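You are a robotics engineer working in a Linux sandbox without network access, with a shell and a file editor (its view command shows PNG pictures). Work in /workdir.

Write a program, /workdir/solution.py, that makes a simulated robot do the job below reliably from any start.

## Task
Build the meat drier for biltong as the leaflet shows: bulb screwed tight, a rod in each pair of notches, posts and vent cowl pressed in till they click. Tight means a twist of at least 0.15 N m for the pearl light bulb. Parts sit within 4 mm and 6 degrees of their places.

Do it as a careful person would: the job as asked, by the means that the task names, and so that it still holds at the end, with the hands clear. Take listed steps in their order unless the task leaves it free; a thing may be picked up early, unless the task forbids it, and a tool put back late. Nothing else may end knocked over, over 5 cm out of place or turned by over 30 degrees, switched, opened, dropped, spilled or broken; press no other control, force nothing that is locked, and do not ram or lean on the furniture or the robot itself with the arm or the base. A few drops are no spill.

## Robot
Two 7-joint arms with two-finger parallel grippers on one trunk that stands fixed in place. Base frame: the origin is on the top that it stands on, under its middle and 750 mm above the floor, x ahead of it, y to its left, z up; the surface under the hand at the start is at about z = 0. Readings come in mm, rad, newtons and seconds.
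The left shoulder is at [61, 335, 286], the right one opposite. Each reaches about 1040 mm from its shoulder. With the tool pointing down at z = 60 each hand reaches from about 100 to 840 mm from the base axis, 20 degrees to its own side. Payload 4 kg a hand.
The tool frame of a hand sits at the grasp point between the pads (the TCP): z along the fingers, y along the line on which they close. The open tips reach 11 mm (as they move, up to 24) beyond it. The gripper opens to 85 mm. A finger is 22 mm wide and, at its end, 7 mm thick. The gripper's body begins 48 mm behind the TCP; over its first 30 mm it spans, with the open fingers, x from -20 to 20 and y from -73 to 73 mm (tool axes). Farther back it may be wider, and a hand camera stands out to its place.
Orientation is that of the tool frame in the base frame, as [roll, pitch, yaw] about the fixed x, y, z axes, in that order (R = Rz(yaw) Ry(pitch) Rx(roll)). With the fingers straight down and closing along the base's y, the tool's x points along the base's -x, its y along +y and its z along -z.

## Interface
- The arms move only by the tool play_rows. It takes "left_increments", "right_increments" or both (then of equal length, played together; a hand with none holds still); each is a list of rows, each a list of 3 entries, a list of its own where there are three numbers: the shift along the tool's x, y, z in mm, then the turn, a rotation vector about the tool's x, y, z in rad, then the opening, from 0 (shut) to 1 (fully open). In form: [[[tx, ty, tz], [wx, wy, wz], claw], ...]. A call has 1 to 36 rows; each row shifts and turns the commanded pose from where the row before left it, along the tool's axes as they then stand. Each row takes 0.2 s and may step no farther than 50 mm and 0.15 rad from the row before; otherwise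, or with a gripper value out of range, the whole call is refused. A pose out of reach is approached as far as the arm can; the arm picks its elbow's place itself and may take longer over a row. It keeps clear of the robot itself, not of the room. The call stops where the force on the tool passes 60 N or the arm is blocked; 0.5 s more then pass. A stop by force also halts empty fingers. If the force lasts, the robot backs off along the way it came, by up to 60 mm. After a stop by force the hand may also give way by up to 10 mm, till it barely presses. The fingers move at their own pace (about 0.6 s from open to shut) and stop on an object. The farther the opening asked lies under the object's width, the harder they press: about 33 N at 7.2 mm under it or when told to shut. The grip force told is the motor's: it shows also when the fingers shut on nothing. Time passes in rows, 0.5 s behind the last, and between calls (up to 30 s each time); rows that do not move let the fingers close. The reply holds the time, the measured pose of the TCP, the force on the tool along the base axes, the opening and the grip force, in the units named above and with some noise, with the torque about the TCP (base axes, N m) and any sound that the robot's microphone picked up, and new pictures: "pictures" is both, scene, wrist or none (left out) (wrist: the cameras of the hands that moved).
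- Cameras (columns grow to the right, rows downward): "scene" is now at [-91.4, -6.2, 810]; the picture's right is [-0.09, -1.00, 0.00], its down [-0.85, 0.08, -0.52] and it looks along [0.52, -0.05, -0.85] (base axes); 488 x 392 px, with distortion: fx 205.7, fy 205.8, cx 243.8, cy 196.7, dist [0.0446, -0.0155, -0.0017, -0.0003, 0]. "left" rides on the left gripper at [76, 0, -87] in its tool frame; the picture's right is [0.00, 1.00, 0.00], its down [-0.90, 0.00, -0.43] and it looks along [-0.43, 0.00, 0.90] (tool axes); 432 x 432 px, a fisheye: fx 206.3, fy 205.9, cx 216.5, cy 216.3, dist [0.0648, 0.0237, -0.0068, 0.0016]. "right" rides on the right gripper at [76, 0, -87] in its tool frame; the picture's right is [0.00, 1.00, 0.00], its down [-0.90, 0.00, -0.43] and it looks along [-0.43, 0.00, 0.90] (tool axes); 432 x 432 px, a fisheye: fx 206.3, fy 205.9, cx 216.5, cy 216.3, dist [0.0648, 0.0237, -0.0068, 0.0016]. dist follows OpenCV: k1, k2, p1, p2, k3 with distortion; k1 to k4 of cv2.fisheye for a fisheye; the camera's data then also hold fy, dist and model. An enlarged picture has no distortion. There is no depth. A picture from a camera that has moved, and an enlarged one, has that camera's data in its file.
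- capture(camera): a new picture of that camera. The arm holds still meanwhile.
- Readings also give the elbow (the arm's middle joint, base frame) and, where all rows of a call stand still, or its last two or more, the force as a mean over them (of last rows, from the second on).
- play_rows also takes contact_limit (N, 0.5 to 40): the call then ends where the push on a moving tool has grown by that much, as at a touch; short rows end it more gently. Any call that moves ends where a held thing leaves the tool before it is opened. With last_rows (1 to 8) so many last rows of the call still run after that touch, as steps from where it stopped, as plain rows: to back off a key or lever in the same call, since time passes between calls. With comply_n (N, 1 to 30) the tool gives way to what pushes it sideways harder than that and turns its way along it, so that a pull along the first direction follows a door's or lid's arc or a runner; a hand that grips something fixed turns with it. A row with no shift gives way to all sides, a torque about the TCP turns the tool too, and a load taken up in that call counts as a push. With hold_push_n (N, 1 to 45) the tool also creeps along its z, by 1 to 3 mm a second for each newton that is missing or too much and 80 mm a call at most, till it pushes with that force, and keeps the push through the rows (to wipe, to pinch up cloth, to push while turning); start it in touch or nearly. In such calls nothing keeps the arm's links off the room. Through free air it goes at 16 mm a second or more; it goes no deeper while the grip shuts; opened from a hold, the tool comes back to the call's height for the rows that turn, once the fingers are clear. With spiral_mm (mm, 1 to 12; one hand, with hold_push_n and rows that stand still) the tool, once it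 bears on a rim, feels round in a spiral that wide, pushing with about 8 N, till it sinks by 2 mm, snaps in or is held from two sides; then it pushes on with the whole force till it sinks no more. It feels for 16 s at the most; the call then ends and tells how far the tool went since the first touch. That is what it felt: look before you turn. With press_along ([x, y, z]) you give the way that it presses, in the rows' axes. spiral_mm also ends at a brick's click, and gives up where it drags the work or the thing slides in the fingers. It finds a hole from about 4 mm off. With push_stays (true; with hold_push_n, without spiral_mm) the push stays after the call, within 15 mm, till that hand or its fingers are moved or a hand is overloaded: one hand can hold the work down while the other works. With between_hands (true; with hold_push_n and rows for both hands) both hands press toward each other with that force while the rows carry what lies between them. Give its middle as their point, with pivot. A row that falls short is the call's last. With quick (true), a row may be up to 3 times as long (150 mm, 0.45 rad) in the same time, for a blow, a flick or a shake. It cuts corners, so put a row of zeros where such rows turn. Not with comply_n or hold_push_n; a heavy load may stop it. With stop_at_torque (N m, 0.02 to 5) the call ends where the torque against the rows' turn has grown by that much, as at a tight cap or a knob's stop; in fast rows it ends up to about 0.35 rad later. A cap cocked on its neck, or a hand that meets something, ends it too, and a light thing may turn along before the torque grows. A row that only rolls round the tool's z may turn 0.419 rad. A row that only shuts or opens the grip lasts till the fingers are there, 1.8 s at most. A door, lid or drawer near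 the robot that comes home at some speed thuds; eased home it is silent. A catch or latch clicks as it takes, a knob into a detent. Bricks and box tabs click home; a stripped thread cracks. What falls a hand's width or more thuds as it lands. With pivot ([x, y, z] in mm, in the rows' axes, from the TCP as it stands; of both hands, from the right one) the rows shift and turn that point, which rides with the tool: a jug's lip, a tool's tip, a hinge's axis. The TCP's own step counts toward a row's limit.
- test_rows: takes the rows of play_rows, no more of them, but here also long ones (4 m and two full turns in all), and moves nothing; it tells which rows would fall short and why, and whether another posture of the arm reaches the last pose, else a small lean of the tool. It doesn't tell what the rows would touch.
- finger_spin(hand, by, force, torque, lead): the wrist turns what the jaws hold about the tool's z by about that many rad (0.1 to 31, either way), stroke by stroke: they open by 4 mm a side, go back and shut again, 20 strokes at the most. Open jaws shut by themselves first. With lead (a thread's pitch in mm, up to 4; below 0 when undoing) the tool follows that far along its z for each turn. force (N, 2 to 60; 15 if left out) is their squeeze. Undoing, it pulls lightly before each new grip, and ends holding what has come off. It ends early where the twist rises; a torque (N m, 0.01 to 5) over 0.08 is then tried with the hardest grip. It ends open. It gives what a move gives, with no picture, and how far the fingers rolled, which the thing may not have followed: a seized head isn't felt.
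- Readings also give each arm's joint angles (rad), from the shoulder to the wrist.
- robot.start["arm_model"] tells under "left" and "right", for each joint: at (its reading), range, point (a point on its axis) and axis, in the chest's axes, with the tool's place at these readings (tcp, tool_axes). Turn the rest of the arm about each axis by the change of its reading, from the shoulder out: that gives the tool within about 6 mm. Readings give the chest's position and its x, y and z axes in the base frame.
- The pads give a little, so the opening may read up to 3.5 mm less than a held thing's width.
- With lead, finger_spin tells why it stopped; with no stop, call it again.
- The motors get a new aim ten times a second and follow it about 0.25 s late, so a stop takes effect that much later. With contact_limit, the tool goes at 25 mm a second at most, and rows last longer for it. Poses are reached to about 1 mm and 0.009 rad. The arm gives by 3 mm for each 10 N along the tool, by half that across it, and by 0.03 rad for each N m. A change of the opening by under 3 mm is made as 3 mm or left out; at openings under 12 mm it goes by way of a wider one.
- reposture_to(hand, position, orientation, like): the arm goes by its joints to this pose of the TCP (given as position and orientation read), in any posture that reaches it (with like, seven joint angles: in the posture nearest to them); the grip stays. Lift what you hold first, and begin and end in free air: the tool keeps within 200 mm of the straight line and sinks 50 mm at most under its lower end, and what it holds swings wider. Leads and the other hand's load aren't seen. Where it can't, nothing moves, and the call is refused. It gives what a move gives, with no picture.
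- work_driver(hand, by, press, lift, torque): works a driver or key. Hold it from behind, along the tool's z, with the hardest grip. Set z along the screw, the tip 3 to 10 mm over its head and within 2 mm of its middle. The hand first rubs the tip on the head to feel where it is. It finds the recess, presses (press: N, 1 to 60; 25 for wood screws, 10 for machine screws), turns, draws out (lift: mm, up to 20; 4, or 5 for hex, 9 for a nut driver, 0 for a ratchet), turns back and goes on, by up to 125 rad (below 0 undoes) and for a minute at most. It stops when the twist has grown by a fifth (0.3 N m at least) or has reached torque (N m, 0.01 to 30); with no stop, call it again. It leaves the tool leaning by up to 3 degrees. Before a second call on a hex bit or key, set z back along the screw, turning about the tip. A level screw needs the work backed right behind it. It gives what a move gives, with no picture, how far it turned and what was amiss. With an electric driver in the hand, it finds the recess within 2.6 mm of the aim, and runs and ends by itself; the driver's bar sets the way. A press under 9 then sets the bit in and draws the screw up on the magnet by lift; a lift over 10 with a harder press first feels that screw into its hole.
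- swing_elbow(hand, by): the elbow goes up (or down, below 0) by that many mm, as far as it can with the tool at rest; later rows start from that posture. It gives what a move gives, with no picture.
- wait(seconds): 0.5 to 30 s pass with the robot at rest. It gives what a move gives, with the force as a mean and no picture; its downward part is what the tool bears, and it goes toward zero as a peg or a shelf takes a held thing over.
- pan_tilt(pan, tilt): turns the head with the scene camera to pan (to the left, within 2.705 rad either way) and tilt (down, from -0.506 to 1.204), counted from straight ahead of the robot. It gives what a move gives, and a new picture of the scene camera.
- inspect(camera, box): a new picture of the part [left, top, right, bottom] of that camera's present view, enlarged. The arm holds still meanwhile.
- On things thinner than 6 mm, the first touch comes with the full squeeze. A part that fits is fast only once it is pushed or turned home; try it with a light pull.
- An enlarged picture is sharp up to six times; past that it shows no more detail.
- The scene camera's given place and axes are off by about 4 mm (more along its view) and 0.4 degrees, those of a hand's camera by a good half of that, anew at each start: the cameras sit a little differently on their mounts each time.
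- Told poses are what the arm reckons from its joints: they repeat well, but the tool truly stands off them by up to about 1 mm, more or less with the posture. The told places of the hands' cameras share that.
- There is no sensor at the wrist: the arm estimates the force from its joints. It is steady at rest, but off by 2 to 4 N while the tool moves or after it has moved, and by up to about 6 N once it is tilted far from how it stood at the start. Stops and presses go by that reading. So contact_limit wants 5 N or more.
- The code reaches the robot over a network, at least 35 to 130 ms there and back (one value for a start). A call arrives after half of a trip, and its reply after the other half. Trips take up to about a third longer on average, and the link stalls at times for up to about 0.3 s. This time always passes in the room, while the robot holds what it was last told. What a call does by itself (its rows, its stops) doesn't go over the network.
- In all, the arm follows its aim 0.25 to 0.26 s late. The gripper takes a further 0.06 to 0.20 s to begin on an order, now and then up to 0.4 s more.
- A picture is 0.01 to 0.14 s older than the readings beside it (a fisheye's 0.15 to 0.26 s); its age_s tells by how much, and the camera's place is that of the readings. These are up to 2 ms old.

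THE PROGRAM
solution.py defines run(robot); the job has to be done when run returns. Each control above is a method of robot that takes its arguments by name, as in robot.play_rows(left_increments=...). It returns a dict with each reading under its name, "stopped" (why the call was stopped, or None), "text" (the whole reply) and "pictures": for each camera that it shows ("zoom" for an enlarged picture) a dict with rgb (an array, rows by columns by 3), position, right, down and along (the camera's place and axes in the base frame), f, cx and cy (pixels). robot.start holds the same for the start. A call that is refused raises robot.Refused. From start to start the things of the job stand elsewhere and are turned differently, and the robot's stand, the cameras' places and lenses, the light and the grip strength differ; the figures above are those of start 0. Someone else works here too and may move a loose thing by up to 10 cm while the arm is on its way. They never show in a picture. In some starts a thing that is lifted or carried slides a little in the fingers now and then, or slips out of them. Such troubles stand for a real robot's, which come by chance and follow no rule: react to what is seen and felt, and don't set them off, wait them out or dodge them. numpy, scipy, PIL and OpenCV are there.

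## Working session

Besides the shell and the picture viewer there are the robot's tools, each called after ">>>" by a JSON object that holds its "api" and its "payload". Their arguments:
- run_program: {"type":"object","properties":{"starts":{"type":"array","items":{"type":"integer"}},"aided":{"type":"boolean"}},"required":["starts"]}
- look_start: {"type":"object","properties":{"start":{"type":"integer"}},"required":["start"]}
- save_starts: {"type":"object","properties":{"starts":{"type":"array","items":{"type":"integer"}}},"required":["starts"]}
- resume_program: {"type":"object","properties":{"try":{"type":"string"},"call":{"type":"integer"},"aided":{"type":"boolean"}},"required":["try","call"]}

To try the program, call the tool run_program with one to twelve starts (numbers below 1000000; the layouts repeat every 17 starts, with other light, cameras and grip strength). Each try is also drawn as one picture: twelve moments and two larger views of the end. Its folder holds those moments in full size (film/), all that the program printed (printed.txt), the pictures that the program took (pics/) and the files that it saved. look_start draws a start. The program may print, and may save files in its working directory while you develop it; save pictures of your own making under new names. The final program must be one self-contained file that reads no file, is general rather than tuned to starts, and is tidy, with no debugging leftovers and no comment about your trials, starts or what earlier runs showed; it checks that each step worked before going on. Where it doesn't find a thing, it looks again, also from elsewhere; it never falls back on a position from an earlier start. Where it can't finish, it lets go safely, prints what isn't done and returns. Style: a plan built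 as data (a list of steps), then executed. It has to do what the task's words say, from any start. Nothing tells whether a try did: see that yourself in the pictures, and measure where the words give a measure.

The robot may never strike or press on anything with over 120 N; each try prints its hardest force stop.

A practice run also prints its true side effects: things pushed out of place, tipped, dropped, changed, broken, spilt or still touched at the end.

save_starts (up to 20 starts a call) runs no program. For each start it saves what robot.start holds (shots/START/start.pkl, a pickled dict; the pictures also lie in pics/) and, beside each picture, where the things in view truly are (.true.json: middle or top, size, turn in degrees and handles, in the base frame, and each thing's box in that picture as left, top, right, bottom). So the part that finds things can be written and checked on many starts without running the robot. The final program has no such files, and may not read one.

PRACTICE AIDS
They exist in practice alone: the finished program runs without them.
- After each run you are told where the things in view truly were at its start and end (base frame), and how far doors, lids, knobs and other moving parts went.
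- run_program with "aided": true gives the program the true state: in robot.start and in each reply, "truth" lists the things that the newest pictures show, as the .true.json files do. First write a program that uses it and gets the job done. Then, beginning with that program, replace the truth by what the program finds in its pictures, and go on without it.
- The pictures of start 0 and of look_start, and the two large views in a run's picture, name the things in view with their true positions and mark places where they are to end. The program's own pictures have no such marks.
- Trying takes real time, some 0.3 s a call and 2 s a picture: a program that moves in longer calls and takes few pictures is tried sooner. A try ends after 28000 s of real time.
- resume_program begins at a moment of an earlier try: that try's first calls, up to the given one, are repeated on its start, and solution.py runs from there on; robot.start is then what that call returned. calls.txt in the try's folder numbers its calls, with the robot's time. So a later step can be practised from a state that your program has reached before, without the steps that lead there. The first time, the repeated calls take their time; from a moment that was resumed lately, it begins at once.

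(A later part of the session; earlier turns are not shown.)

```bash
cd /workdir; wc -l src/*; cat src/a_core.py src/b_shapes.py
```

```text
  282 src/a_core.py
  365 src/b_shapes.py
  119 src/c_kinds.py
  116 src/d_relief.py
   52 src/e_mover.py
  244 src/f_seeker.py
  318 src/g_builder.py
   28 src/h_plan.py
 1524 total
"""Builds the biltong drier with the right arm. Lengths are in mm, angles in degrees, poses are 4 x 4 matrices."""
import itertools
from contextlib import suppress
from dataclasses import dataclass, field
from functools import cache

import cv2
import numpy as np
from scipy import ndimage, sparse
from scipy.sparse.csgraph import dijkstra
from scipy.spatial.transform import Rotation

X, Y, Z = np.eye(3)


class Trouble(Exception):
    """Something did not go as planned; the step is tried anew from what is seen."""


class Lost(Exception):
    """The job can't go on."""


# ---------------------------------------------------------------- geometry

def unit(v):
    return v / np.maximum(np.linalg.norm(v, axis=-1, keepdims=True), 1e-9)


def frame(position=(0, 0, 0), rotation=np.eye(3)):
    pose = np.eye(4)
    pose[:3, :3], pose[:3, 3] = rotation, position
    return pose


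def shift(x=0., y=0., z=0.):
    return frame((x, y, z))


def turn(vector):
    """The turn about a vector by its length in degrees."""
    return frame(rotation=Rotation.from_rotvec(np.radians(vector)).as_matrix())


def inverse(pose):
    return frame(-pose[:3, :3].T @ pose[:3, 3], pose[:3, :3].T)


def apply(pose, points):
    return np.asarray(points) @ pose[:3, :3].T + pose[:3, 3]


def turn_of(pose):
    return np.degrees(Rotation.from_matrix(pose[:3, :3]).as_rotvec())


def nudged(pose, by):
    """The pose shifted by by[:3] and turned by by[3:], both in its own axes."""
    return pose @ frame(by[:3], turn(by[3:])[:3, :3])


def moved(pose, by):
    return frame(pose[:3, 3] + by, pose[:3, :3])


def angle(a, b):
    return np.degrees(np.arccos(np.clip(unit(a) @ unit(b), -1, 1)))


def swing(a, b):
    """The shortest turn from direction a to direction b, as a vector."""
    return unit(np.cross(a, b)) * angle(a, b)


def heading(pose):
    return np.degrees(np.arctan2(pose[1, 0], pose[0, 0]))


def upright(position, yaw=0.):
    return moved(turn(Z * yaw), position)


def hand_pose(position, yaw, lean=(0, 0, 0)):
    """Fingers down, turned by yaw about the vertical and then leant by a level turn."""
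    return moved(turn(lean) @ turn(Z * yaw) @ turn(Y * 180), position)


def spread(low, high, step):
    """Evenly spaced values from low to high, no more than a step apart."""
    return np.linspace(low, high, int(np.ceil((high - low) / step)) + 1)


def lattice(*axes):
    return np.stack(np.meshgrid(*axes, indexing='ij'), -1).reshape(-1, len(axes)).astype(float)


# ---------------------------------------------------------------- pictures

class Picture:
    """A picture and its camera. mount corrects the camera's told pose; boxes are what may hide things in it."""

    def __init__(self, data, mount=np.zeros(6), arm_boxes=()):
        self.data, self.mount = data, mount
        self.arm_boxes = self.boxes = list(arm_boxes)
        self.rgb = data['rgb'].astype(np.float32)
        axes = Rotation.from_matrix(np.column_stack([data['right'], data['down'], data['along']]))
        self.told = frame(data['position'], axes.as_matrix())
        self.size = np.array(self.rgb.shape[1::-1])
        self.tones = np.sqrt(self.rgb + 8)
        self.maps = {}

    @property
    def pose(self):
        return nudged(self.told, self.mount)

    @property
    def eye(self):
        return self.pose[:3, 3]

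    def project(self, points):
        return self.pixels(apply(inverse(self.pose), points))

    def pixels(self, points):
        """The pixels of points that are given in the camera's own axes."""
        data, k = self.data, self.data.get('dist')
        x, y, z = np.moveaxis(points, -1, 0)
        if data.get('model') == 'fisheye':
            r = np.hypot(x, y) + 1e-9
            t = np.minimum(np.arctan2(r, z), 1.5)
            scale = t * (1 + t * t * (k[0] + t * t * (k[1] + t * t * (k[2] + t * t * k[3])))) / r
            a, b = x * scale, y * scale
        else:
            z = np.maximum(z, 1e-3)
            a, b = np.clip(x / z, -2, 2), np.clip(y / z, -2, 2)
            if k is not None:
                r = a * a + b * b
                scale = 1 + r * (k[0] + r * (k[1] + r * k[4]))
                a, b = (a * scale + 2 * k[2] * a * b + k[3] * (r + 2 * a * a),
                        b * scale + 2 * k[3] * a * b + k[2] * (r + 2 * b * b))
        return np.stack([data['f'] * a + data['cx'], data.get('fy', data['f']) * b + data['cy']], -1)

    def shows(self, points):
        """Which points lie inside the picture and behind none of the boxes."""
        local = apply(inverse(self.pose), points)
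        pixels = self.pixels(local)
        seen = (local[:, 2] > 5) & np.all((pixels > 3) & (pixels < self.size - 4), axis=1)
        if self.data.get('model') == 'fisheye':
            seen &= np.linalg.norm(pixels - self.size / 2, axis=1) < .53 * self.size[0]
        if self.boxes:
            poses, halves = (np.array(column) for column in zip(*self.boxes))
            start = (self.eye - poses[:, None, :3, 3]) @ poses[:, :3, :3]
            rays = (points - self.eye) @ poses[:, :3, :3] + 1e-9
            ends = (-halves[:, None] - start) / rays, (halves[:, None] - start) / rays
            enter, leave = np.minimum(*ends).max(2), np.maximum(*ends).min(2)
            seen &= ~((enter < leave) & (enter > 0) & (enter < 1)).any(0)
        return seen

    def scale(self, point):
        """Pixels per mm at a point."""
        steps = self.project(point + np.eye(3)) - self.project(point)
        return np.linalg.det(steps.T @ steps) ** .25

    def edges(self, blur):
        """For each pixel, how clearly an edge runs there; the phase is twice the angle of its normal."""
        level = round(2 * np.log2(np.clip(blur / .7, 1, 32)))
        if level not in self.maps:
            blur = .7 * 2 ** (level / 2)
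            fine = max(.7, blur / 2.5)
            smooth = cv2.GaussianBlur(self.tones, (0, 0), fine)
            slope = (cv2.Scharr(smooth, -1, 1, 0) + 1j * cv2.Scharr(smooth, -1, 0, 1)) * (fine / 32)
            doubled = (slope ** 2).sum(2) / ((abs(slope) ** 2).sum(2) + .15 ** 2)
            doubled = cv2.GaussianBlur(np.dstack([doubled.real, doubled.imag]), (0, 0), blur * .8)
            self.maps[level] = doubled[..., 0] + 1j * doubled[..., 1]
        return self.maps[level]

    def likeness(self, colour):
        """For each pixel, how well it matches one of COLOURS, from 0 to 1."""
        if colour not in self.maps:
            smooth = cv2.GaussianBlur(self.rgb, (0, 0), 1) + 4
            self.maps[colour] = np.clip(COLOURS[colour](*np.moveaxis(smooth, 2, 0)), 0, 1)
        return self.maps[colour]

    def at(self, image, pixels):
        column, row = np.moveaxis(np.clip(np.rint(pixels), 0, self.size - 1).astype(int), -1, 0)
        return image[row, column]


COLOURS = {
    'wood': lambda r, g, b: (r / b - 1.2) * 4,
    'brown': lambda r, g, b: np.minimum((r / g - 1.2) * 5, (150 - g) / 50),
    'red': lambda r, g, b: np.minimum((r / g - 1.45) * 3, (b / g - .7) * 8),
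    'pale': lambda r, g, b: np.minimum((.33 - abs(np.log(r / b) - .08)) * 8, (g - 45) / 50),
    'grey': lambda r, g, b: (.4 - abs(np.log(r / b))) * 6,
}


# ---------------------------------------------------------------- the arm

class Arm:
    """One arm. It keeps the commanded pose (aim) beside the measured one (pose), and what the replies said."""

    def __init__(self, robot, side):
        self.robot, self.side, self.said = robot, side, ''
        self.read(robot.start)
        self.aim, self.opening = self.pose, min(self.width, 85)
        joints = np.array(robot.start['arm_model'][side]['point'])
        self.shoulder = robot.start['chest position'] + joints[1] @ np.array(robot.start['chest axes'])
        self.upper_arm, self.forearm = np.linalg.norm(joints[[3, 5]] - joints[[1, 3]], axis=1)
        self.hand_length = np.linalg.norm(robot.start['arm_model'][side]['tcp'] - joints[5])

    def read(self, reply):
        self.reply, self.said = reply, self.said + reply['text']
        axes = Rotation.from_euler('xyz', reply[self.side + '_orientation']).as_matrix()
        self.pose = frame(reply[self.side + '_position'], axes)
        self.width = reply[self.side + '_grip_width']

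    def call(self, control, **arguments):
        """Runs a control that moves this arm by itself, and takes up the pose where it ends."""
        self.read(getattr(self.robot, control)(hand=self.side, **arguments))
        self.aim = self.pose

    def reposture(self, pose):
        """Goes to a pose in free air by the joints, and ends with the elbow up."""
        bearing = self.bearing(self.wrist(pose))
        joints = np.radians((bearing, 20, 0, 80, 0, 85, self.split(pose)[0] - bearing + 170))
        self.call('reposture_to', position=pose[:3, 3].tolist(), like=joints.tolist(),
                  orientation=Rotation.from_matrix(pose[:3, :3]).as_euler('xyz').tolist())

    def wrist(self, pose):
        return pose[:3, 3] - self.hand_length * pose[:3, 2]

    def bearing(self, point):
        x, y, _ = point - self.shoulder
        return np.degrees(np.arctan2(y, x))

    def split(self, pose):
        """The yaw and lean of a hand pose; the yaw lies within the one turn that the wrist can make."""
        lean = swing(-Z, pose[:3, 2])
        lowest = self.bearing(self.wrist(pose)) - 345
        return (heading(turn(-lean) @ pose) - 180 - lowest) % 360 + lowest, lean

    def elbow(self, pose):
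        """Where the elbow is at a hand pose if it is kept up."""
        span = self.wrist(pose) - self.shoulder
        length = np.linalg.norm(span)
        along = min((self.upper_arm ** 2 - self.forearm ** 2 + length ** 2) / (2 * length), self.upper_arm)
        up = unit(Z - unit(span) * unit(span)[2])
        return self.shoulder + along * unit(span) + np.sqrt(self.upper_arm ** 2 - along ** 2) * up

    def spans(self, wrists):
        distance = np.linalg.norm(wrists - self.shoulder, axis=-1)
        return (distance > 300) & (distance < self.upper_arm + self.forearm - 15)

    def reaches(self, pose):
        wrist = self.wrist(pose)
        return (self.spans(wrist) and 15 < angle(wrist - self.elbow(pose), pose[:3, 2]) < 109
                and -310 < self.split(pose)[0] - self.bearing(wrist) < -20)

    def between(self, start, end, step, arc):
        """The poses on the straight way from start to end, at most a step and an arc apart."""
        (yaw0, lean0), (yaw1, lean1) = self.split(start), self.split(end)
        way = end[:3, 3] - start[:3, 3]
        count = max(np.linalg.norm(way) / step, (abs(yaw1 - yaw0) + np.linalg.norm(lean1 - lean0)) / arc, 1)
        return [hand_pose(start[:3, 3] + way * t, yaw0 + (yaw1 - yaw0) * t, lean0 + (lean1 - lean0) * t)
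                for t in spread(0, 1, 1 / count)[1:]]

    def go(self, *goals, step=35, arc=7, opening=None, rest=0, **options):
        """Moves through the goals and rests for some rows; returns why the move was stopped, if it was."""
        self.opening = self.opening if opening is None else opening
        poses = [self.aim]
        for goal in goals:
            poses += self.between(poses[-1], goal, step, arc)
        poses += [poses[-1]] * rest
        steps = [inverse(a) @ b for a, b in zip(poses, poses[1:])]
        rows = [[s[:3, 3].tolist(), np.radians(turn_of(s)).tolist(), self.opening / 85] for s in steps]
        for first in range(0, len(rows), 36):
            self.read(self.robot.play_rows(**{self.side + '_increments': rows[first:first + 36]}, **options))
            if self.reply['stopped']:
                break
        lag = inverse(self.pose) @ poses[-1]
        self.aim = nudged(self.pose, np.r_[np.clip(lag[:3, 3], -.8, .8), np.clip(turn_of(lag), -.4, .4)])
        return self.reply['stopped']
# ---------------------------------------------------------------- shapes

def block(low, high, step=4):
    """Points on the faces of a box."""
    points = lattice(*(spread(a, b, step) if b > a else [a] for a, b in zip(low, high)))
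    return points[np.any(np.isclose(points, low) | np.isclose(points, high), axis=1)]


def corners(low, high):
    return lattice(*zip(low, high))


def circle(radius, z, count=32):
    t = np.arange(count) * 2 * np.pi / count
    return np.column_stack([radius * np.cos(t), radius * np.sin(t), np.full(count, z)])


def oblong(half_x, half_y, z, x=0, y=0):
    return np.array([[x + a * half_x, y + b * half_y, z] for a, b in ((1, 1), (-1, 1), (-1, -1), (1, -1))])


def lathe(profile, step=None):
    """Points on the surface that a profile of (radius, z) sweeps; with a step, filled in between."""
    profile = np.array(profile, float)
    if step:
        profile = np.vstack([a + (b - a) * spread(0, 1, step / np.linalg.norm(b - a))[:, None]
                             for a, b in zip(profile, profile[1:])])
    return np.vstack([circle(radius, z, 40) for radius, z in profile])


def pieces(starts, ends, step=8):
    """Lines cut into short pieces, as an array of (start, end)."""
    counts = np.ceil(np.linalg.norm(ends - starts, axis=1) / step + 1e-6).astype(int)
    line = np.repeat(np.arange(len(counts)), counts)
    part = np.arange(len(line)) - np.repeat(np.cumsum(counts) - counts, counts)
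    way = (ends - starts)[line] / counts[line, None]
    first = starts[line] + way * part[:, None]
    return np.stack([first, first + way], axis=1)


def mark(points, facing=Z, closed=True):
    """A line that shows from the side that it faces, as an array of (start, end, facing)."""
    points = np.array(points, float)
    cut = pieces(points, np.roll(points, -1, 0)) if closed else pieces(points[:-1], points[1:])
    return np.concatenate([cut, np.broadcast_to(facing, (len(cut), 1, 3))], axis=1)


class Shape:
    """What shows of a thing: the outline of its convex hulls, its marks, and the colour at some spots."""

    def __init__(self, hulls=(), marks=(), colour=None, spots=()):
        self.hulls, self.colour, self.spots = hulls, colour, np.array(spots, float)
        self.marks = np.concatenate(marks) if marks else np.zeros((0, 3, 3))
        points = np.vstack([*hulls, self.marks[:, 0]])
        self.middle = (points.min(0) + points.max(0)) / 2
        self.radius = np.linalg.norm(points - self.middle, axis=1).max()

    def lines(self, eye):
        """The short pieces of edge that show from a point."""
        shown = [self.marks[np.einsum('ij,ij->i', eye - self.marks[:, 0], self.marks[:, 2]) >= 0, :2]]
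        axes = turn(swing(Z, self.middle - eye + 1e-6))[:3, :3]

        def flat(points):
            local = (points - eye) @ axes
            return (1000 * local[:, :2] / np.maximum(local[:, 2:], 1)).astype(np.float32)

        rims = [hull[cv2.convexHull(flat(hull), returnPoints=False)[:, 0]] for hull in self.hulls]
        for rim in rims:
            cut = pieces(rim, np.roll(rim, -1, 0))
< truncated lines 362-391 >
..., 40, 85), (56, 62, 63)), np.interp(width, (0, 40, 85), (-61, -73, -87))
    boxes = [(shift(0, 0, -63), np.array([20, 30, 15])), (shift(0, 0, -108), np.array([37, 42, 32])),
             (shift(76, 0, -100) @ turn(Y * -25), np.array([18, 20, 14]))]
    for side in (1, -1):
        for a, b, half_x, half_thick in (((half + 3.6, tip), (half + 3.6, tip - 38), 11, 3.6),
                                         ((half + 6, tip - 22), (half + 26, tip - 52), 13, 6),
                                         ((half + 26, tip - 47), elbow, 13, 6),
                                         ((half + 8, tip - 40), (14, -77), 19.5, 6.5)):
            boxes.append(link((side * a[0], a[1]), (side * b[0], b[1]), half_x, half_thick))
    return boxes


def finger_tip(width):
    """How far the finger tips reach beyond the TCP at an opening."""
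    return np.sqrt(57.5 ** 2 - (width / 2 - 5.7) ** 2) - 33


@cache
def hand_points(width):
    boxes = hand_boxes(width) + [(shift(40, 0, -125), np.array([40, 20, 12]))]
    return np.vstack([apply(pose, block(-half, half, 7 if half[1] < 7 else 16)) for pose, half in boxes]
                     + [circle(48, z, 16) for z in range(-140, -340, -25)])


# The board's and the base's frames lie in the middle of their top faces, the bulb's in the middle of its
# globe, the rod's in its middle, and those of all other parts in the middle of their undersides.
BOARD_HALF, BOARD_THICK = (440, 170), 12
STANDS = [(x, -125) for x in (230, 286, 342, 398)]
END_RACKS, PANE_RACKS = [(225, 60), (280, 60)], [(340, 60), (400, 60)]
CRADLES = [(0, y) for y in (-61, -103, -145)]
BLOCKS = ([(x, y, 16, 16, 24) for x, y in STANDS] + [(x + a, y, 4, 9, 18) for x, y in CRADLES for a in (-73, 73)]
          + [(x + a, y + side * b, 3, 12, 15) for racks, b in ((END_RACKS, 35.5), (PANE_RACKS, 56))
             for x, y in racks for a in (-5, 5) for side in (-1, 1)])
BASE_HALF, BASE_THICK = (112, 82), 28
HOLES = [(x, y) for x in (-90, 90) for y in (-60, 60)]
HOLE_DEPTH, POST_LENGTH, PANEL_HEIGHT, NOTCH_DEPTH = 18, 218, 198, 24
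LID_LEVEL = 191.5
NOTCHES = (-30, 0, 30)
GLOBE = [(22.5 * np.sin(t), 22.5 * np.cos(t)) for t in np.radians(np.arange(0, 181, 12))]
GLASS = GLOBE[:11] + [(13.2, -24)]
CAP = [(13, -24), (13, -42), (7, -47.5)]
GUARD = [(28.3, 0), (28.3, 86), (27.2, 89.5), (0, 94)]
COWL_HEAD = [(27.5, 9), (28, 22), (26, 25.3), (20, 28.3), (11, 30.3), (0, 31)]
COWL_STEM = [(19, 0), (20.5, 9)]


def checker(z, x=0, y=0):
    """The pattern on a post's top."""
    return [mark(oblong(4, 4, z, x, y))] + [mark(oblong(2.55, 2.55, z, x + a, y + b))
                                            for a in (-6.55, 6.55) for b in (-6.55, 6.55)]


def panel_marks(half, notches):
    top = [(half, PANEL_HEIGHT)]
    for x in notches[::-1]:
        side = [(8.5, PANEL_HEIGHT), (4.5, PANEL_HEIGHT - 7), (4.5, PANEL_HEIGHT - NOTCH_DEPTH)]
        top += [(x + a, z) for a, z in side] + [(x - a, z) for a, z in side[::-1]]
    top += [(-half, PANEL_HEIGHT)]
    marks = []
    for y in (-1.5, 1.5):
        marks.append(mark([(x, y, z) for x, z in top + [(-half, 8), (3 - half, 0), (half - 3, 0), (half, 8)]], Y * y))
        for x in (-half, half):
            marks.append(mark([(x, y, 8), (x, y, PANEL_HEIGHT)], X * x, closed=False))
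    return marks + [mark(oblong((a - b) / 2, 1.5, za, (a + b) / 2)) for (a, za), (b, zb) in zip(top, top[1:]) if za == zb]


BOARD = Shape(marks=[mark(oblong(*BOARD_HALF, 0))])
LEAFLET_CORNERS = np.array([(-210, -75, 4), (210, -75, 4), (210, 76, 265), (-210, 76, 265)])
LEAFLET = Shape(marks=[mark(LEAFLET_CORNERS, np.zeros(3))], colour='pale',
                spots=[(x, -75 + 151 * t, 4 + 261 * t) for x in (-205, -70, 70, 205) for t in (.02, .5, .98)])
HOLDER_MARKS = [mark(circle(19.1, 28)), mark(circle(14.7, 28))]
HOLDER = Shape(marks=HOLDER_MARKS, colour='pale', spots=circle(16.7, 28, 8))
BASE = Shape(marks=[mark(oblong(*BASE_HALF, 0))] + [mark(oblong(10.55, 10.55, 0, x, y)) for x, y in HOLES],
             colour='wood', spots=oblong(60, 55, 0))
BASE_AND_HOLDER = Shape(marks=[BASE.marks] + HOLDER_MARKS)
FRAME = Shape(marks=[m for x, y in HOLES for m in checker(POST_LENGTH - HOLE_DEPTH, x, y)])
RING = Shape(marks=[mark(circle(20.3, 14.5)), mark(circle(15, 14.5))], colour='wood', spots=circle(17.6, 14.5, 8))
BALL = Shape([lathe(GLOBE)], colour='pale', spots=np.vstack([circle(14, 0, 8), [(0, 0, 0)]]))
BULB = Shape([lathe(GLASS), lathe(CAP)], colour='pale', spots=circle(12, 0, 6))
GUARD_SHAPE = Shape([lathe(GUARD)], [mark(circle(27.2, 89.5))], 'grey', circle(14, 92, 6))
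GROOVES = [mark([(x, 10, 30), (x, 10, 205)], Y, False) @ turn(Z * yaw)[:3, :3] for x in (-2, 2) for yaw in (0, 90, 180, 270)]
POST = Shape([corners((-10, -10, 0), (10, 10, POST_LENGTH - 5))], checker(POST_LENGTH) + GROOVES)
VENT_MARKS = [mark(oblong(35, 25, y, 0, 48)[:, (0, 2, 1)], Y * y) for y in (-1.5, 1.5)]
END_PANEL = Shape(marks=panel_marks(55, NOTCHES) + VENT_MARKS, colour='pale',
                  spots=[(x, 0, PANEL_HEIGHT - 3) for x in (-46, -15, 15, 46)])
PANE = Shape(marks=panel_marks(85, ()))
ROD = Shape([lathe([(4, -102), (4, 102)])], [mark(circle(4, z, 12), np.zeros(3)) for z in (-102, 102) * 3],
            'brown', Z * spread(-98, 98, 28)[:, None])
COLLAR_MARKS = [mark(circle(27, 33)), mark(circle(21.5, 33))]
COLLAR = Shape(marks=COLLAR_MARKS, colour='wood', spots=circle(40, 20, 8))
LID = Shape(marks=COLLAR_MARKS + [mark(oblong(*BASE_HALF, 16.6))], colour='wood', spots=oblong(95, 65, 16.6))
TOP = Shape(marks=[LID.marks + np.array([[1], [1], [0]]) * Z * LID_LEVEL])
COWL = Shape([lathe(COWL_HEAD), lathe(COWL_STEM)], colour='red', spots=circle(17, 22, 8))


# ---------------------------------------------------------------- matching shapes to pictures

def rate(shape, pose, pictures, blur, turns=None, shifts=np.zeros((1, 3)), count=100):
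    """How well a shape matches the pictures, from about 0 to 1, after each of some small turns and shifts."""
    total, weight, hue = 0, 25, 0
    for picture in pictures:
        sample = shape.sample(picture, pose, count)
        if sample is None:
            continue
        points, normals, length = sample

        def pixels(local):
            world = apply(pose, local)
            return picture.project((world if turns is None else world @ turns.transpose(0, 2, 1)) + shifts[:, None])

        edges = picture.edges(blur * picture.scale(apply(pose, points.mean(0))))
        match = (picture.at(edges, pixels(points)) * (normals @ (1, -1j)) ** 2).real.mean(1)
        if shape.colour:
            spots = shape.spots[picture.shows(apply(pose, shape.spots))]
            if len(spots):
                match *= .3 + .7 * picture.at(picture.likeness(shape.colour), pixels(spots)).mean(1)
        share = min(length, 100 + length / 4)
        total, weight = total + match * share, weight + share
    return total / weight + np.zeros(len(shifts))


def quality(shape, pose, pictures, blur=.5):
    return rate(shape, pose, pictures, blur, count=200)[0]


def evidence(shape, pose, pictures):
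    """How much speaks for a shape being at the height of a pose, by those of its edges that tell heights apart."""
    total = 0
    for picture in pictures:
        sample = shape.sample(picture, pose, 300)
        if sample is not None:
            points, normals, length = apply(pose, sample[0]), *sample[1:]
            pixels, scale = picture.project(points), picture.scale(apply(pose, sample[0]).mean(0))
            shifts = ((picture.project(points + Z) - pixels) * normals).sum(1) / scale
            match = (picture.at(picture.edges(.5 * scale), pixels) * (normals @ (1, -1j)) ** 2).real
            total += (np.minimum((shifts / .4) ** 2, 1) * (match - .15)).mean() * length
    return total


def narrow(shape, pose, pictures, doubt, pivot=None, rounds=8, finest=.4):
    """The best pose near a guess, by a random search that narrows down.

    doubt holds the likely shifts and turns along the axes of pivot (by default level, at the shape's middle)."""
    pivot = frame(apply(pose, shape.middle)) if pivot is None else pivot
    random, doubt, strayed = np.random.default_rng(0), np.array(doubt, float), np.zeros(6)
    axes, root = pivot[:3, :3], np.diag(doubt)
    for _ in range(rounds):
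        steps = random.standard_normal((300, 6)) @ root
        steps[0] = 0
        turns = Rotation.from_rotvec(np.radians(steps[:, 3:]) @ axes.T).as_matrix()
        shifts = pivot[:3, 3] + steps[:, :3] @ axes.T - turns @ pivot[:3, 3]
        sizes = np.sort(steps.std(0) * np.r_[1, 1, 1, [shape.radius / 80] * 3])
        scores = rate(shape, pose, pictures, np.clip(sizes[-2] / 2, finest, 4), turns, shifts, 80)
        order = np.argsort(.005 * (((strayed + steps) / (doubt + 1e-3)) ** 2).sum(1) - scores)
        best = order[0]
        change, strayed = frame(shifts[best], turns[best]), strayed + steps[best]
        pose, pivot = change @ pose, frame(apply(change, pivot[:3, 3]), axes)
        near = steps[order[:25]] - steps[best]
        values, vectors = np.linalg.eigh(.5 * near.T @ near / len(near) + .1 * root.T @ root)
        root = (vectors * np.sqrt(np.maximum(values, 0))).T
    return pose


def trace(picture, pixels, normals, reach):
    """The offset along each normal to the clearest edge nearby, and that edge's weight."""
    offsets = np.arange(-np.ceil(reach) - 2, np.ceil(reach) + 2.1, .5)
    tangents = normals @ np.array([[0., -1], [1, 0]])
    profile = 0
    for along in (-3, -1.5, 0, 1.5, 3):
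        at = ((pixels + along * tangents)[:, None] + offsets[:, None] * normals[:, None]).astype(np.float32)
        profile = profile + cv2.remap(picture.tones, at[..., 0], at[..., 1], cv2.INTER_LINEAR) / 5
    slope = np.linalg.norm(ndimage.gaussian_filter1d(profile, 1.6, axis=1, order=1), axis=2) * 2
    peaks = (slope[:, 1:-1] > slope[:, :-2]) & (slope[:, 1:-1] >= slope[:, 2:])
    merit = peaks * slope[:, 1:-1] / (slope[:, 1:-1] + .25) * np.exp(-(offsets[1:-1] / reach) ** 2)
    row, best = np.arange(len(pixels)), merit.argmax(1) + 1
    before, peak, after = (slope[row, best + i] for i in (-1, 0, 1))
    fraction = np.clip((after - before) / (2 * (2 * peak - before - after) + 1e-9), -.5, .5)
    return offsets[best] + fraction / 2, peaks[row, best - 1] * peak ** 2 / (peak ** 2 + .15 ** 2)


def solve(shape, pictures, arrange, doubt, reach):
    """Least squares on traced edges. arrange(values) sets things up and gives the shape's pose."""
    doubt = np.array(doubt, float)
    values = np.zeros(len(doubt))
    for near in (reach, reach * .7, reach * .5, reach * .35, reach * .25):
        pose, found = arrange(values * doubt), []
        for picture in pictures:
            sample = shape.sample(picture, pose, 250)
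            if sample is not None:
                points, normals, length = sample
                pixels = picture.project(apply(pose, points))
                wide = np.clip(near * picture.scale(apply(pose, points.mean(0))), 1.5, 20)
                offsets, weights = trace(picture, pixels, normals, wide)
                found.append((picture, points, normals, pixels + normals * offsets[:, None],
                              weights * min(1, length / 1500), wide / 2.5))
        if not found:
            break

        def misses(trial):
            placed = arrange(trial * doubt)
            return np.concatenate([((picture.project(apply(placed, points)) - pixels) * normals).sum(1)
                                   for picture, points, normals, pixels, _, _ in found])

        miss = misses(values)
        slopes = np.column_stack([(misses(values + step) - miss) / 1e-3 for step in np.eye(len(doubt)) * 1e-3])
        weights = np.concatenate([f[4] for f in found])
        widths = np.concatenate([np.full(len(f[4]), f[5]) for f in found])
        step = np.zeros(len(doubt))
        for _ in range(6):
            trust = slopes.T * (weights / (1 + ((miss + slopes @ step) / widths) ** 2) / 4)
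            step = -np.linalg.solve(trust @ slopes + np.eye(len(doubt)), trust @ miss + values)
        values = values + step
    return arrange(values * doubt)


def polish(shape, pose, pictures, doubt, pivot=None, reach=1.5):
    pivot = frame(apply(pose, shape.middle)) if pivot is None else pivot
    return solve(shape, pictures, lambda by: nudged(pivot, by) @ inverse(pivot) @ pose, doubt, reach)


def locate(shape, pose, pictures, doubt, pivot=None):
    """The pose of a shape near a guess, and how well it matches there."""
    pose = polish(shape, narrow(shape, pose, pictures, doubt, pivot), pictures, doubt, pivot)
    return pose, quality(shape, pose, pictures)


def scan(shape, pictures, places, attitudes, keep, apart, blur=2.5):
    """The best matching poses, some way apart, among all places (n x 3) and attitudes (poses at the origin)."""
    _, tiles = np.unique(places[:, :2] // 90, axis=0, return_inverse=True)
    scores = np.zeros((len(places), len(attitudes)))
    for tile in range(tiles.max() + 1):
        inside = tiles.ravel() == tile
        middle = places[inside].mean(0)
        for index, attitude in enumerate(attitudes):
            pose = moved(attitude, middle)
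            aim = apply(pose, shape.middle)
            near = sorted((p for p in pictures if p.shows(aim[None])[0]), key=lambda p: -p.scale(aim))[:4]
            if near:
                scores[inside, index] = rate(shape, pose, near, blur, shifts=places[inside] - middle, count=50)
    best, found = scores.max(1), []
    while len(found) < keep and best.max() > 0:
        index = best.argmax()
        found.append(moved(attitudes[scores[index].argmax()], places[index]))
        best[np.linalg.norm(places[:, :2] - places[index, :2], axis=1) < apart] = 0
    return found


def board_in(pictures):
    """The pose of the big blue board and how well it matches; the first picture shows the whole table."""
    picture, cell = pictures[0], 15
    smooth = cv2.GaussianBlur(picture.rgb, (0, 0), 1) + 4
    blueness = np.log(smooth[..., 2] / smooth[..., 0])
    steps = np.arange(-1100, 1100, cell)
    size = tuple(2 * half // cell | 1 for half in BOARD_HALF)
    best = {cast: (-np.inf, None) for cast in (.15, .05, -.05, -.15)}
    for yaw in range(0, 180, 3):
        points = apply(upright(Z * BOARD_THICK, yaw), lattice(steps, steps, [0]))
        behind_mast = (points[:, 0] < 60) & (abs(points[:, 1]) < 130)
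        near = picture.shows(points) & ~behind_mast & (np.linalg.norm(points, axis=1) < 1100)
        for cast in best:
            blue = np.clip((picture.at(blueness, picture.project(points)) - cast) / .1, 0, 1) * near
            blue = blue.reshape(len(steps), -1)
            score = 1.5 * ndimage.uniform_filter(blue, size) - ndimage.uniform_filter(blue, np.add(size, 6))
            if score.max() > best[cast][0]:
                best[cast] = score.max(), upright(points[score.argmax()], yaw)
    found = [locate(BOARD, pose, pictures, (15, 15, 0, 0, 0, 2)) for _, pose in best.values()]
    return max(found, key=lambda f: f[1])
```

```bash
cd /workdir; cat src/c_kinds.py src/d_relief.py src/e_mover.py
```

```text
# ---------------------------------------------------------------- the things on the table

@dataclass(eq=False)
class Kind:
    """What is known of a kind of thing, in its own frame."""
    name: str
    shape: Shape
    body: np.ndarray            # points all over it
    sure: float                 # the quality of match from which it counts as seen
    solid: tuple = None         # the corners of a box inside it that hides what is behind
    token: Shape = None         # a bit of it that looks the same however it is turned on the table
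    rests: list = field(default_factory=lambda: [np.eye(4)])    # its poses when it rests on a level top
    alike: list = field(default_factory=lambda: [np.eye(4)])    # the turns that leave it the same
    grasps: list = ()           # tool poses that hold it, the best first; that one also serves to press or screw it
    width: float = 0            # its width between the fingers
    gap: float = 0              # how far the fingers open round it

    @property
    def round(self):
        return len(self.alike) > 4


@dataclass(eq=False)
class Thing:
    kind: Kind
    pose: np.ndarray
    seat: np.ndarray = None     # its pose in the base's frame once it is built in

    @property
    def middle(self):
        return apply(self.pose, self.kind.shape.middle)


def grasp(centre, back, pitch=0., roll=0.):
    """The tool's pose with the pads round a centre that lies some way ahead of the TCP."""
    return shift(*centre) @ turn(Z * roll) @ turn(Y * (180 + pitch)) @ shift(0, 0, -back)


def both_ways(step, most):
    return [side * value for value in np.arange(step, most + 1, step) for side in (1, -1)]


def turns(count):
    return [turn(Z * 360 * k / count) for k in range(count)]


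def tipped(degrees, height):
    return shift(0, 0, height) @ turn(Y * degrees)


def slab(half_x, half_y, low, high, x=0, y=0):
    return block((x - half_x, y - half_y, low), (x + half_x, y + half_y, high), 3)


def revolved(profile):
    """Points all over the surface that a profile sweeps."""
    points = lathe(profile, 2.5)
    return np.vstack([points, apply(turn(Z * 4.5), points)])


def panel_kind(name, shape, half, sure, solid):
    return Kind(name, shape, slab(half, 1.5, 0, PANEL_HEIGHT), sure, solid, alike=turns(2), width=3, gap=18,
                rests=[turn(X * lean) for lean in (0, 7, 14, 22)],
                grasps=[grasp((0, 0, PANEL_HEIGHT - depth), 0) for depth in (33, 20, 5)])


BOARD_KIND = Kind('board', BOARD, np.vstack([slab(*BOARD_HALF, 0, 0)] + [slab(a, b, top, top, x, y)
                                                                         for x, y, a, b, top in BLOCKS]), .3)
LEAFLET_KIND = Kind('leaflet', LEAFLET, np.vstack([lattice(spread(-210, 210, 3), [y], [z]) for y, z in zip(
    np.r_[spread(-75, 76, 2.5), spread(76, 120, 2.5)], np.r_[spread(4, 265, 261 / 61), [265] * 19])]), .55)
RING_KIND = Kind('ring', RING, revolved([(20.3, 0), (20.3, 14.5), (15, 14.5)]), .6, token=RING, alike=turns(24))
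BASE_KIND = Kind('base', BASE, np.vstack([slab(*BASE_HALF, 0, 0), revolved([(24, 0), (24, 10), (19, 28), (0, 28)])]),
                 .45, ((-110, -80, -28), (110, 80, -1)), HOLDER, [shift(0, 0, BASE_THICK)], turns(2))
BULB_KIND = Kind('bulb', BULB, revolved(GLASS + CAP), .5, token=BALL, alike=turns(24), width=45, gap=60,
                 rests=[tipped(80, 22.5), tipped(0, 47.5)],
                 grasps=[grasp((0, 0, 0), 2)] + [grasp((0, 0, 0), back, pitch) @ turn(Z * twist) for back in (7, 14)
                                                 for twist in (0, 25, -25) for pitch in both_ways(12, 120)])
GUARD_KIND = Kind('guard', GUARD_SHAPE, revolved(GUARD), .45, ((-20, -20, 0), (20, 20, 90)), alike=turns(24),
                  width=56.6, gap=76, rests=[tipped(0, 0), tipped(90, 28.3)],
                  grasps=[grasp((0, 0, 78), 0)] + [grasp((0, 0, 70), 4, pitch) for pitch in both_ways(15, 90)])
POST_KIND = Kind('post', POST, slab(10, 10, 0, POST_LENGTH), .3, ((-9, -9, 0), (9, 9, 212)), alike=turns(4),
                 width=20, gap=40, rests=[tipped(0, 0), tipped(10, 2), tipped(20, 3), tipped(90, 10)],
                 grasps=[grasp((0, 0, POST_LENGTH - 42), 0)]
                 + [grasp((0, 0, POST_LENGTH - 45), 18, pitch) for pitch in both_ways(15, 90)])
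END_KIND = panel_kind('end panel', END_PANEL, 55, .3, ((-55, -1, 0), (55, 1, 174)))
PANE_KIND = panel_kind('pane', PANE, 85, .15, None)
ROD_KIND = Kind('rod', ROD, revolved([(4, -102), (4, 102)])[::3], .35, width=8, gap=18, rests=[tipped(90, 4)],
                alike=[a @ b for a in turns(24) for b in (np.eye(4), turn(X * 180))],
                grasps=[grasp((0, 0, along), back, 90) for along in (0, 35, -35) for back in (13, 21.5)])
LID_KIND = Kind('lid', LID, np.vstack([slab(*BASE_HALF, 0, 16.6), revolved([(27, 17), (27, 33), (0, 33)])]), .45,
                ((-110, -80, 1), (110, 80, 15)), COLLAR, alike=turns(2), width=54, gap=74,
                grasps=[grasp((0, 0, 25), 13.5, pitch, roll) for pitch in (0, 10, -10) for roll in range(0, 180, 30)])
COWL_KIND = Kind('cowl', COWL, revolved(COWL_STEM + COWL_HEAD), .5, alike=turns(24), width=56, gap=76,
                 rests=[tipped(0, 0), tipped(25, 3)],
                 grasps=[grasp((0, 0, 15.5), 17)] + [grasp((0, 0, 15.5), 12, pitch) for pitch in both_ways(10, 60)])

# What the board's stands, racks and cradles are made to hold, in the board's frame.
STOCK = ([(POST_KIND, shift(*place)) for place in STANDS] + [(END_KIND, upright((*place, 0), 90)) for place in END_RACKS]
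         + [(PANE_KIND, upright((*place, 0), 90)) for place in PANE_RACKS]
         + [(ROD_KIND, shift(*place) @ tipped(90, 16)) for place in CRADLES])


def levelled(kind, pose):
    """The pose of a round thing that is tipped, rolled about its axis so that its y lies level."""
    if not kind.round or abs(pose[2, 2]) > .995:
        return pose
    y = unit(np.cross(Z, pose[:3, 2]))
    return frame(pose[:3, 3], np.column_stack([np.cross(y, pose[:3, 2]), y, pose[:3, 2]]))


def nearest_alike(kind, pose, other):
    """The pose that is the same as pose for this kind and the least turned from other."""
    return max((pose @ same for same in kind.alike), key=lambda p: np.trace(p[:3, :3].T @ other[:3, :3]))


def offset(kind, pose, goal):
    """How far a thing's middle is off a goal, as a vector, and by how much its axis is tipped."""
    goal = nearest_alike(kind, goal, pose)
    return apply(pose, kind.shape.middle) - apply(goal, kind.shape.middle), angle(pose[:3, 2], goal[:3, 2])
# ---------------------------------------------------------------- room to move

MAST = np.vstack([revolved([(0, z), (50, z)]) + X * -z / 9 for z in range(60, 800, 100)])


class Relief:
    """The height of everything on the table, on a grid, with things widened by each of some margins."""
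    CELL, CORNER, SIZE = 2, np.array([-700, -1400]), np.array([1100, 1300])
    MARGINS = {2: np.inf, 5: 3, 9: 1, 15: .3}       # with what it costs to come that near

    def __init__(self, things, least=0):
        points = np.vstack([MAST] + [apply(thing.pose, thing.kind.body) for thing in things])
        points = points[np.argsort(points[:, 2])]
        height = np.zeros(self.SIZE, np.float32)
        height[tuple(self.cells(points).T)] = points[:, 2]
        height = cv2.morphologyEx(np.maximum(height, least), cv2.MORPH_CLOSE, np.ones((3, 3)))
        self.grown = {margin: cv2.dilate(height, cv2.getStructuringElement(cv2.MORPH_ELLIPSE, (margin | 1,) * 2))
                      for margin in self.MARGINS}

    def cells(self, points):
        return np.clip(np.rint((points[..., :2] - self.CORNER) / self.CELL).astype(int), 0, self.SIZE - 1)

    def height(self, points, margin=2):
        return self.grown[margin][tuple(self.cells(points).T)]

    def gap(self, points, margin):
        """How far the points stay above everything."""
        return (points[:, 2] - self.height(points, margin)).min()

    def crowding(self, points):
        cells = tuple(self.cells(points).T)
        return next((cost for margin, cost in self.MARGINS.items()
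                     if (points[:, 2] - self.grown[margin][cells]).min() < 1.2), 0)

    def clearings(self, board, away):
        """The roomiest spots on the board, other than the one at a point."""
        places = apply(board, lattice(*(spread(40 - half, half - 40, 6) for half in BOARD_HALF), [0]))
        free = abs(self.grown[2] - board[2, 3]) < 2
        room = ndimage.distance_transform_edt(free)[tuple(self.cells(places).T)]
        spots = [away]
        for _ in range(3):
            room[np.linalg.norm((places - spots[-1])[:, :2], axis=1) < 50] = 0
            spots.append(places[room.argmax()])
        return spots[1:]

    def floor(self, cloud, first, count, margin):
        """How low the origin of a cloud of points can go, on a grid of four cells that begins at a point."""
        cloud = cloud[np.argsort(cloud[:, 2])]
        steps, lowest = np.unique(np.rint(cloud[:, :2] / (2 * self.CELL)).astype(int), axis=0, return_index=True)
        floor = np.full(count, -np.inf, np.float32)
        for (i, j), z in zip(2 * steps + self.cells(first), cloud[lowest, 2].tolist()):
            np.maximum(floor, self.grown[margin][i:i + 4 * count[0]:4, j:j + 4 * count[1]:4] - z, out=floor)
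        return floor


def route(arm, relief, board, cloud, goal, loaded):
    """The legs of a free way for a cloud of points in the tool frame, from where the arm is to a goal.

    A load is kept low and over the board. The hand turns at one place on the way. A leg ends after each climb."""
    step, ends, start = 4 * relief.CELL, (arm.aim, goal), arm.aim[:3, 3]
    margin, clearance, lowest = (9, 13, -np.inf) if loaded else (15, 15, min(start[2], goal[2, 3]))
    low = np.floor((np.minimum(start, goal[:3, 3]) - 180 - start)[:2] / step)
    count = (np.ceil((np.maximum(start, goal[:3, 3]) + 180 - start)[:2] / step) - low + 1).astype(int)
    places = lattice(*(start[k] + step * (low[k] + np.arange(count[k])) for k in (0, 1)), [0])
    attitudes = [p[:3, :3] for p in [arm.aim] + arm.between(arm.aim, goal, np.inf, 6)]
    clouds = cloud @ attitudes[0].T, cloud @ attitudes[-1].T, np.vstack([cloud @ a.T for a in attitudes])
    levels = np.maximum([relief.floor(c, places[0], count, margin) + clearance for c in clouds], lowest)

    outside = np.maximum(abs(apply(inverse(board), places)[:, :2]) - BOARD_HALF + 50, 0).max(1).reshape(count)
    prices = []
    for level, end in zip(levels, ends):
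        wrists = places + Z * level.reshape(-1, 1) + arm.wrist(end) - end[:3, 3]
        prices.append(1 + outside / 25 + (level - level.min()) / 25 + 200 * ~arm.spans(wrists).reshape(count)
                      + np.minimum(ndimage.maximum_filter(level, 5) - level, 60) / 30)
    prices, heights = np.ravel(prices), levels[:2].ravel()
    nodes = np.arange(prices.size).reshape(2, *count)
    pairs = [(nodes[:, 1:], nodes[:, :-1], step), (nodes[..., 1:], nodes[..., :-1], step),
             (nodes[:, 1:, 1:], nodes[:, :-1, :-1], step * 2 ** .5),
             (nodes[:, 1:, :-1], nodes[:, :-1, 1:], step * 2 ** .5), (nodes[0], nodes[1], 10)]
    weights = [(prices[a] + prices[b]) / 2 * (length + abs(heights[a] - heights[b]) / 2) for a, b, length in pairs]
    weights[-1] += 8 * (levels[2] - levels[:2].max(0))
    links = tuple(np.concatenate([pair[k].ravel() for pair in pairs]) for k in (0, 1))
    graph = sparse.csr_matrix((np.concatenate([w.ravel() for w in weights]), links), (prices.size,) * 2)
    first, last = (nodes[k][tuple((np.rint((end[:2, 3] - start[:2]) / step) - low).astype(int))]
                   for k, end in enumerate(ends))
    onward = dijkstra(graph, directed=False, indices=last, return_predecessors=True)[1]
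    path = [first]
    while path[-1] != last:
        path.append(onward[path[-1]])
    layers, spots = np.divmod(path, len(places))
    heights = heights[path]
    turning = np.flatnonzero(np.diff(layers))
    heights[turning] = heights[turning + 1] = levels[2].ravel()[spots[turning]]
    heights = np.maximum(heights[:-1], heights[1:])
    for index in np.flatnonzero(heights[3:] > heights[:-3] + 6)[::-1]:
        heights[index] = heights[index:index + 2].max()
    if not loaded:
        heights = np.minimum(np.maximum.accumulate(np.maximum(heights, start[2])),
                             np.maximum.accumulate(np.maximum(heights, goal[2, 3])[::-1])[::-1])

    legs, begin, z = [[]], 0, start[2]
    while begin < len(heights):
        end = begin + 1
        while end < len(heights) and layers[end + 1] == layers[end] == layers[begin] \
                and np.ptp(heights[begin:end + 1]) < 10:
            end += 1
        level = heights[begin:end].max()
        line = places[spots[begin:end + 1], None, :2].astype(np.float32)
        line = np.vstack([line[0], cv2.approxPolyDP(line, 4, False)[1:-1, 0], line[-1]])
        legs[-1].append(frame((*line[0], level), ends[layers[begin]][:3, :3]))
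        if level > z + 10:
            legs.append([])
        legs[-1] += [frame((*xy, level), ends[layers[end]][:3, :3]) for xy in line[1:]]
        begin, z = end, level
    legs[-1] += [frame((*goal[:2, 3], max(z, goal[2, 3])), goal[:3, :3]), goal]
    return legs
# ---------------------------------------------------------------- moving among the things

class Mover:
    """Moves the right hand, and what it holds, among the things that are known."""

    def __init__(self, robot):
        self.robot, self.arm = robot, Arm(robot, 'right')
        self.things, self.board, self.base = [], None, None
        self.unseen = 275           # the height up to which things may stand that have not been found yet
        self.held, self.grip, self.first_grip, self.grip_width, self.source = None, None, None, 0, None

    def get_ready(self):
        """Puts the left arm out of the way and the right one high, elbow up, beside the scene camera's view."""
        left = Arm(self.robot, 'left')
        for arm in (left, self.arm):
            arm.go(moved(arm.aim, Z * (390 - arm.aim[2, 3])))
        left.reposture(hand_pose((330, 520, 390), -20))
        self.arm.reposture(hand_pose((420, -250, 400), -135))

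    def relief(self, without=None):
        return Relief([thing for thing in self.things if thing not in (without, self.held)], self.unseen)

    def move(self, *goals, **options):
        """Moves through the goals; returns whether a touch ended the move."""
        stopped = self.arm.go(*goals, **options)
        if self.held:
            self.held.pose = self.arm.pose @ self.grip
            if self.arm.width < self.grip_width - 1.5 or 'left the tool' in str(stopped):
                lost, self.held = self.held, None
                raise Trouble(f'the {lost.kind.name} slipped out of the fingers')
        if stopped and not {'contact_limit', 'hold_push_n'} & set(options):
            raise Trouble(f'the arm was stopped: {stopped}')
        return bool(stopped)

    def travel(self, goal):
        """Takes the empty hand to a pose."""
        relief, cloud = self.relief(), hand_points(round(self.arm.opening))
        way = [goal]
        if any(relief.gap(apply(pose, cloud), 15) < 12 for pose in self.arm.between(self.arm.aim, goal, 12, 5)):
            way = sum(route(self.arm, relief, self.board.pose, cloud, goal, False), [])
        self.move(*way, step=40, arc=8, rest=1)
        if abs(self.arm.reply['right_joint angles'][2]) > 1 and goal[2, 3] > 380:
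            with suppress(self.robot.Refused):
                self.arm.reposture(goal)

    def room(self, relief, pose, opening):
        """What it costs to have the hand at a pose: infinite where it can't be."""
        if pose[2, 2] > -.25 or not self.arm.reaches(pose):
            return np.inf
        wrist, elbow = self.arm.wrist(pose), self.arm.elbow(pose)
        forearm = (wrist + spread(0, .8, .1)[:, None, None] * (elbow - wrist) + circle(40, -50, 8)).reshape(-1, 3)
        return relief.crowding(np.vstack([apply(pose, hand_points(round(opening))), forearm]))
```

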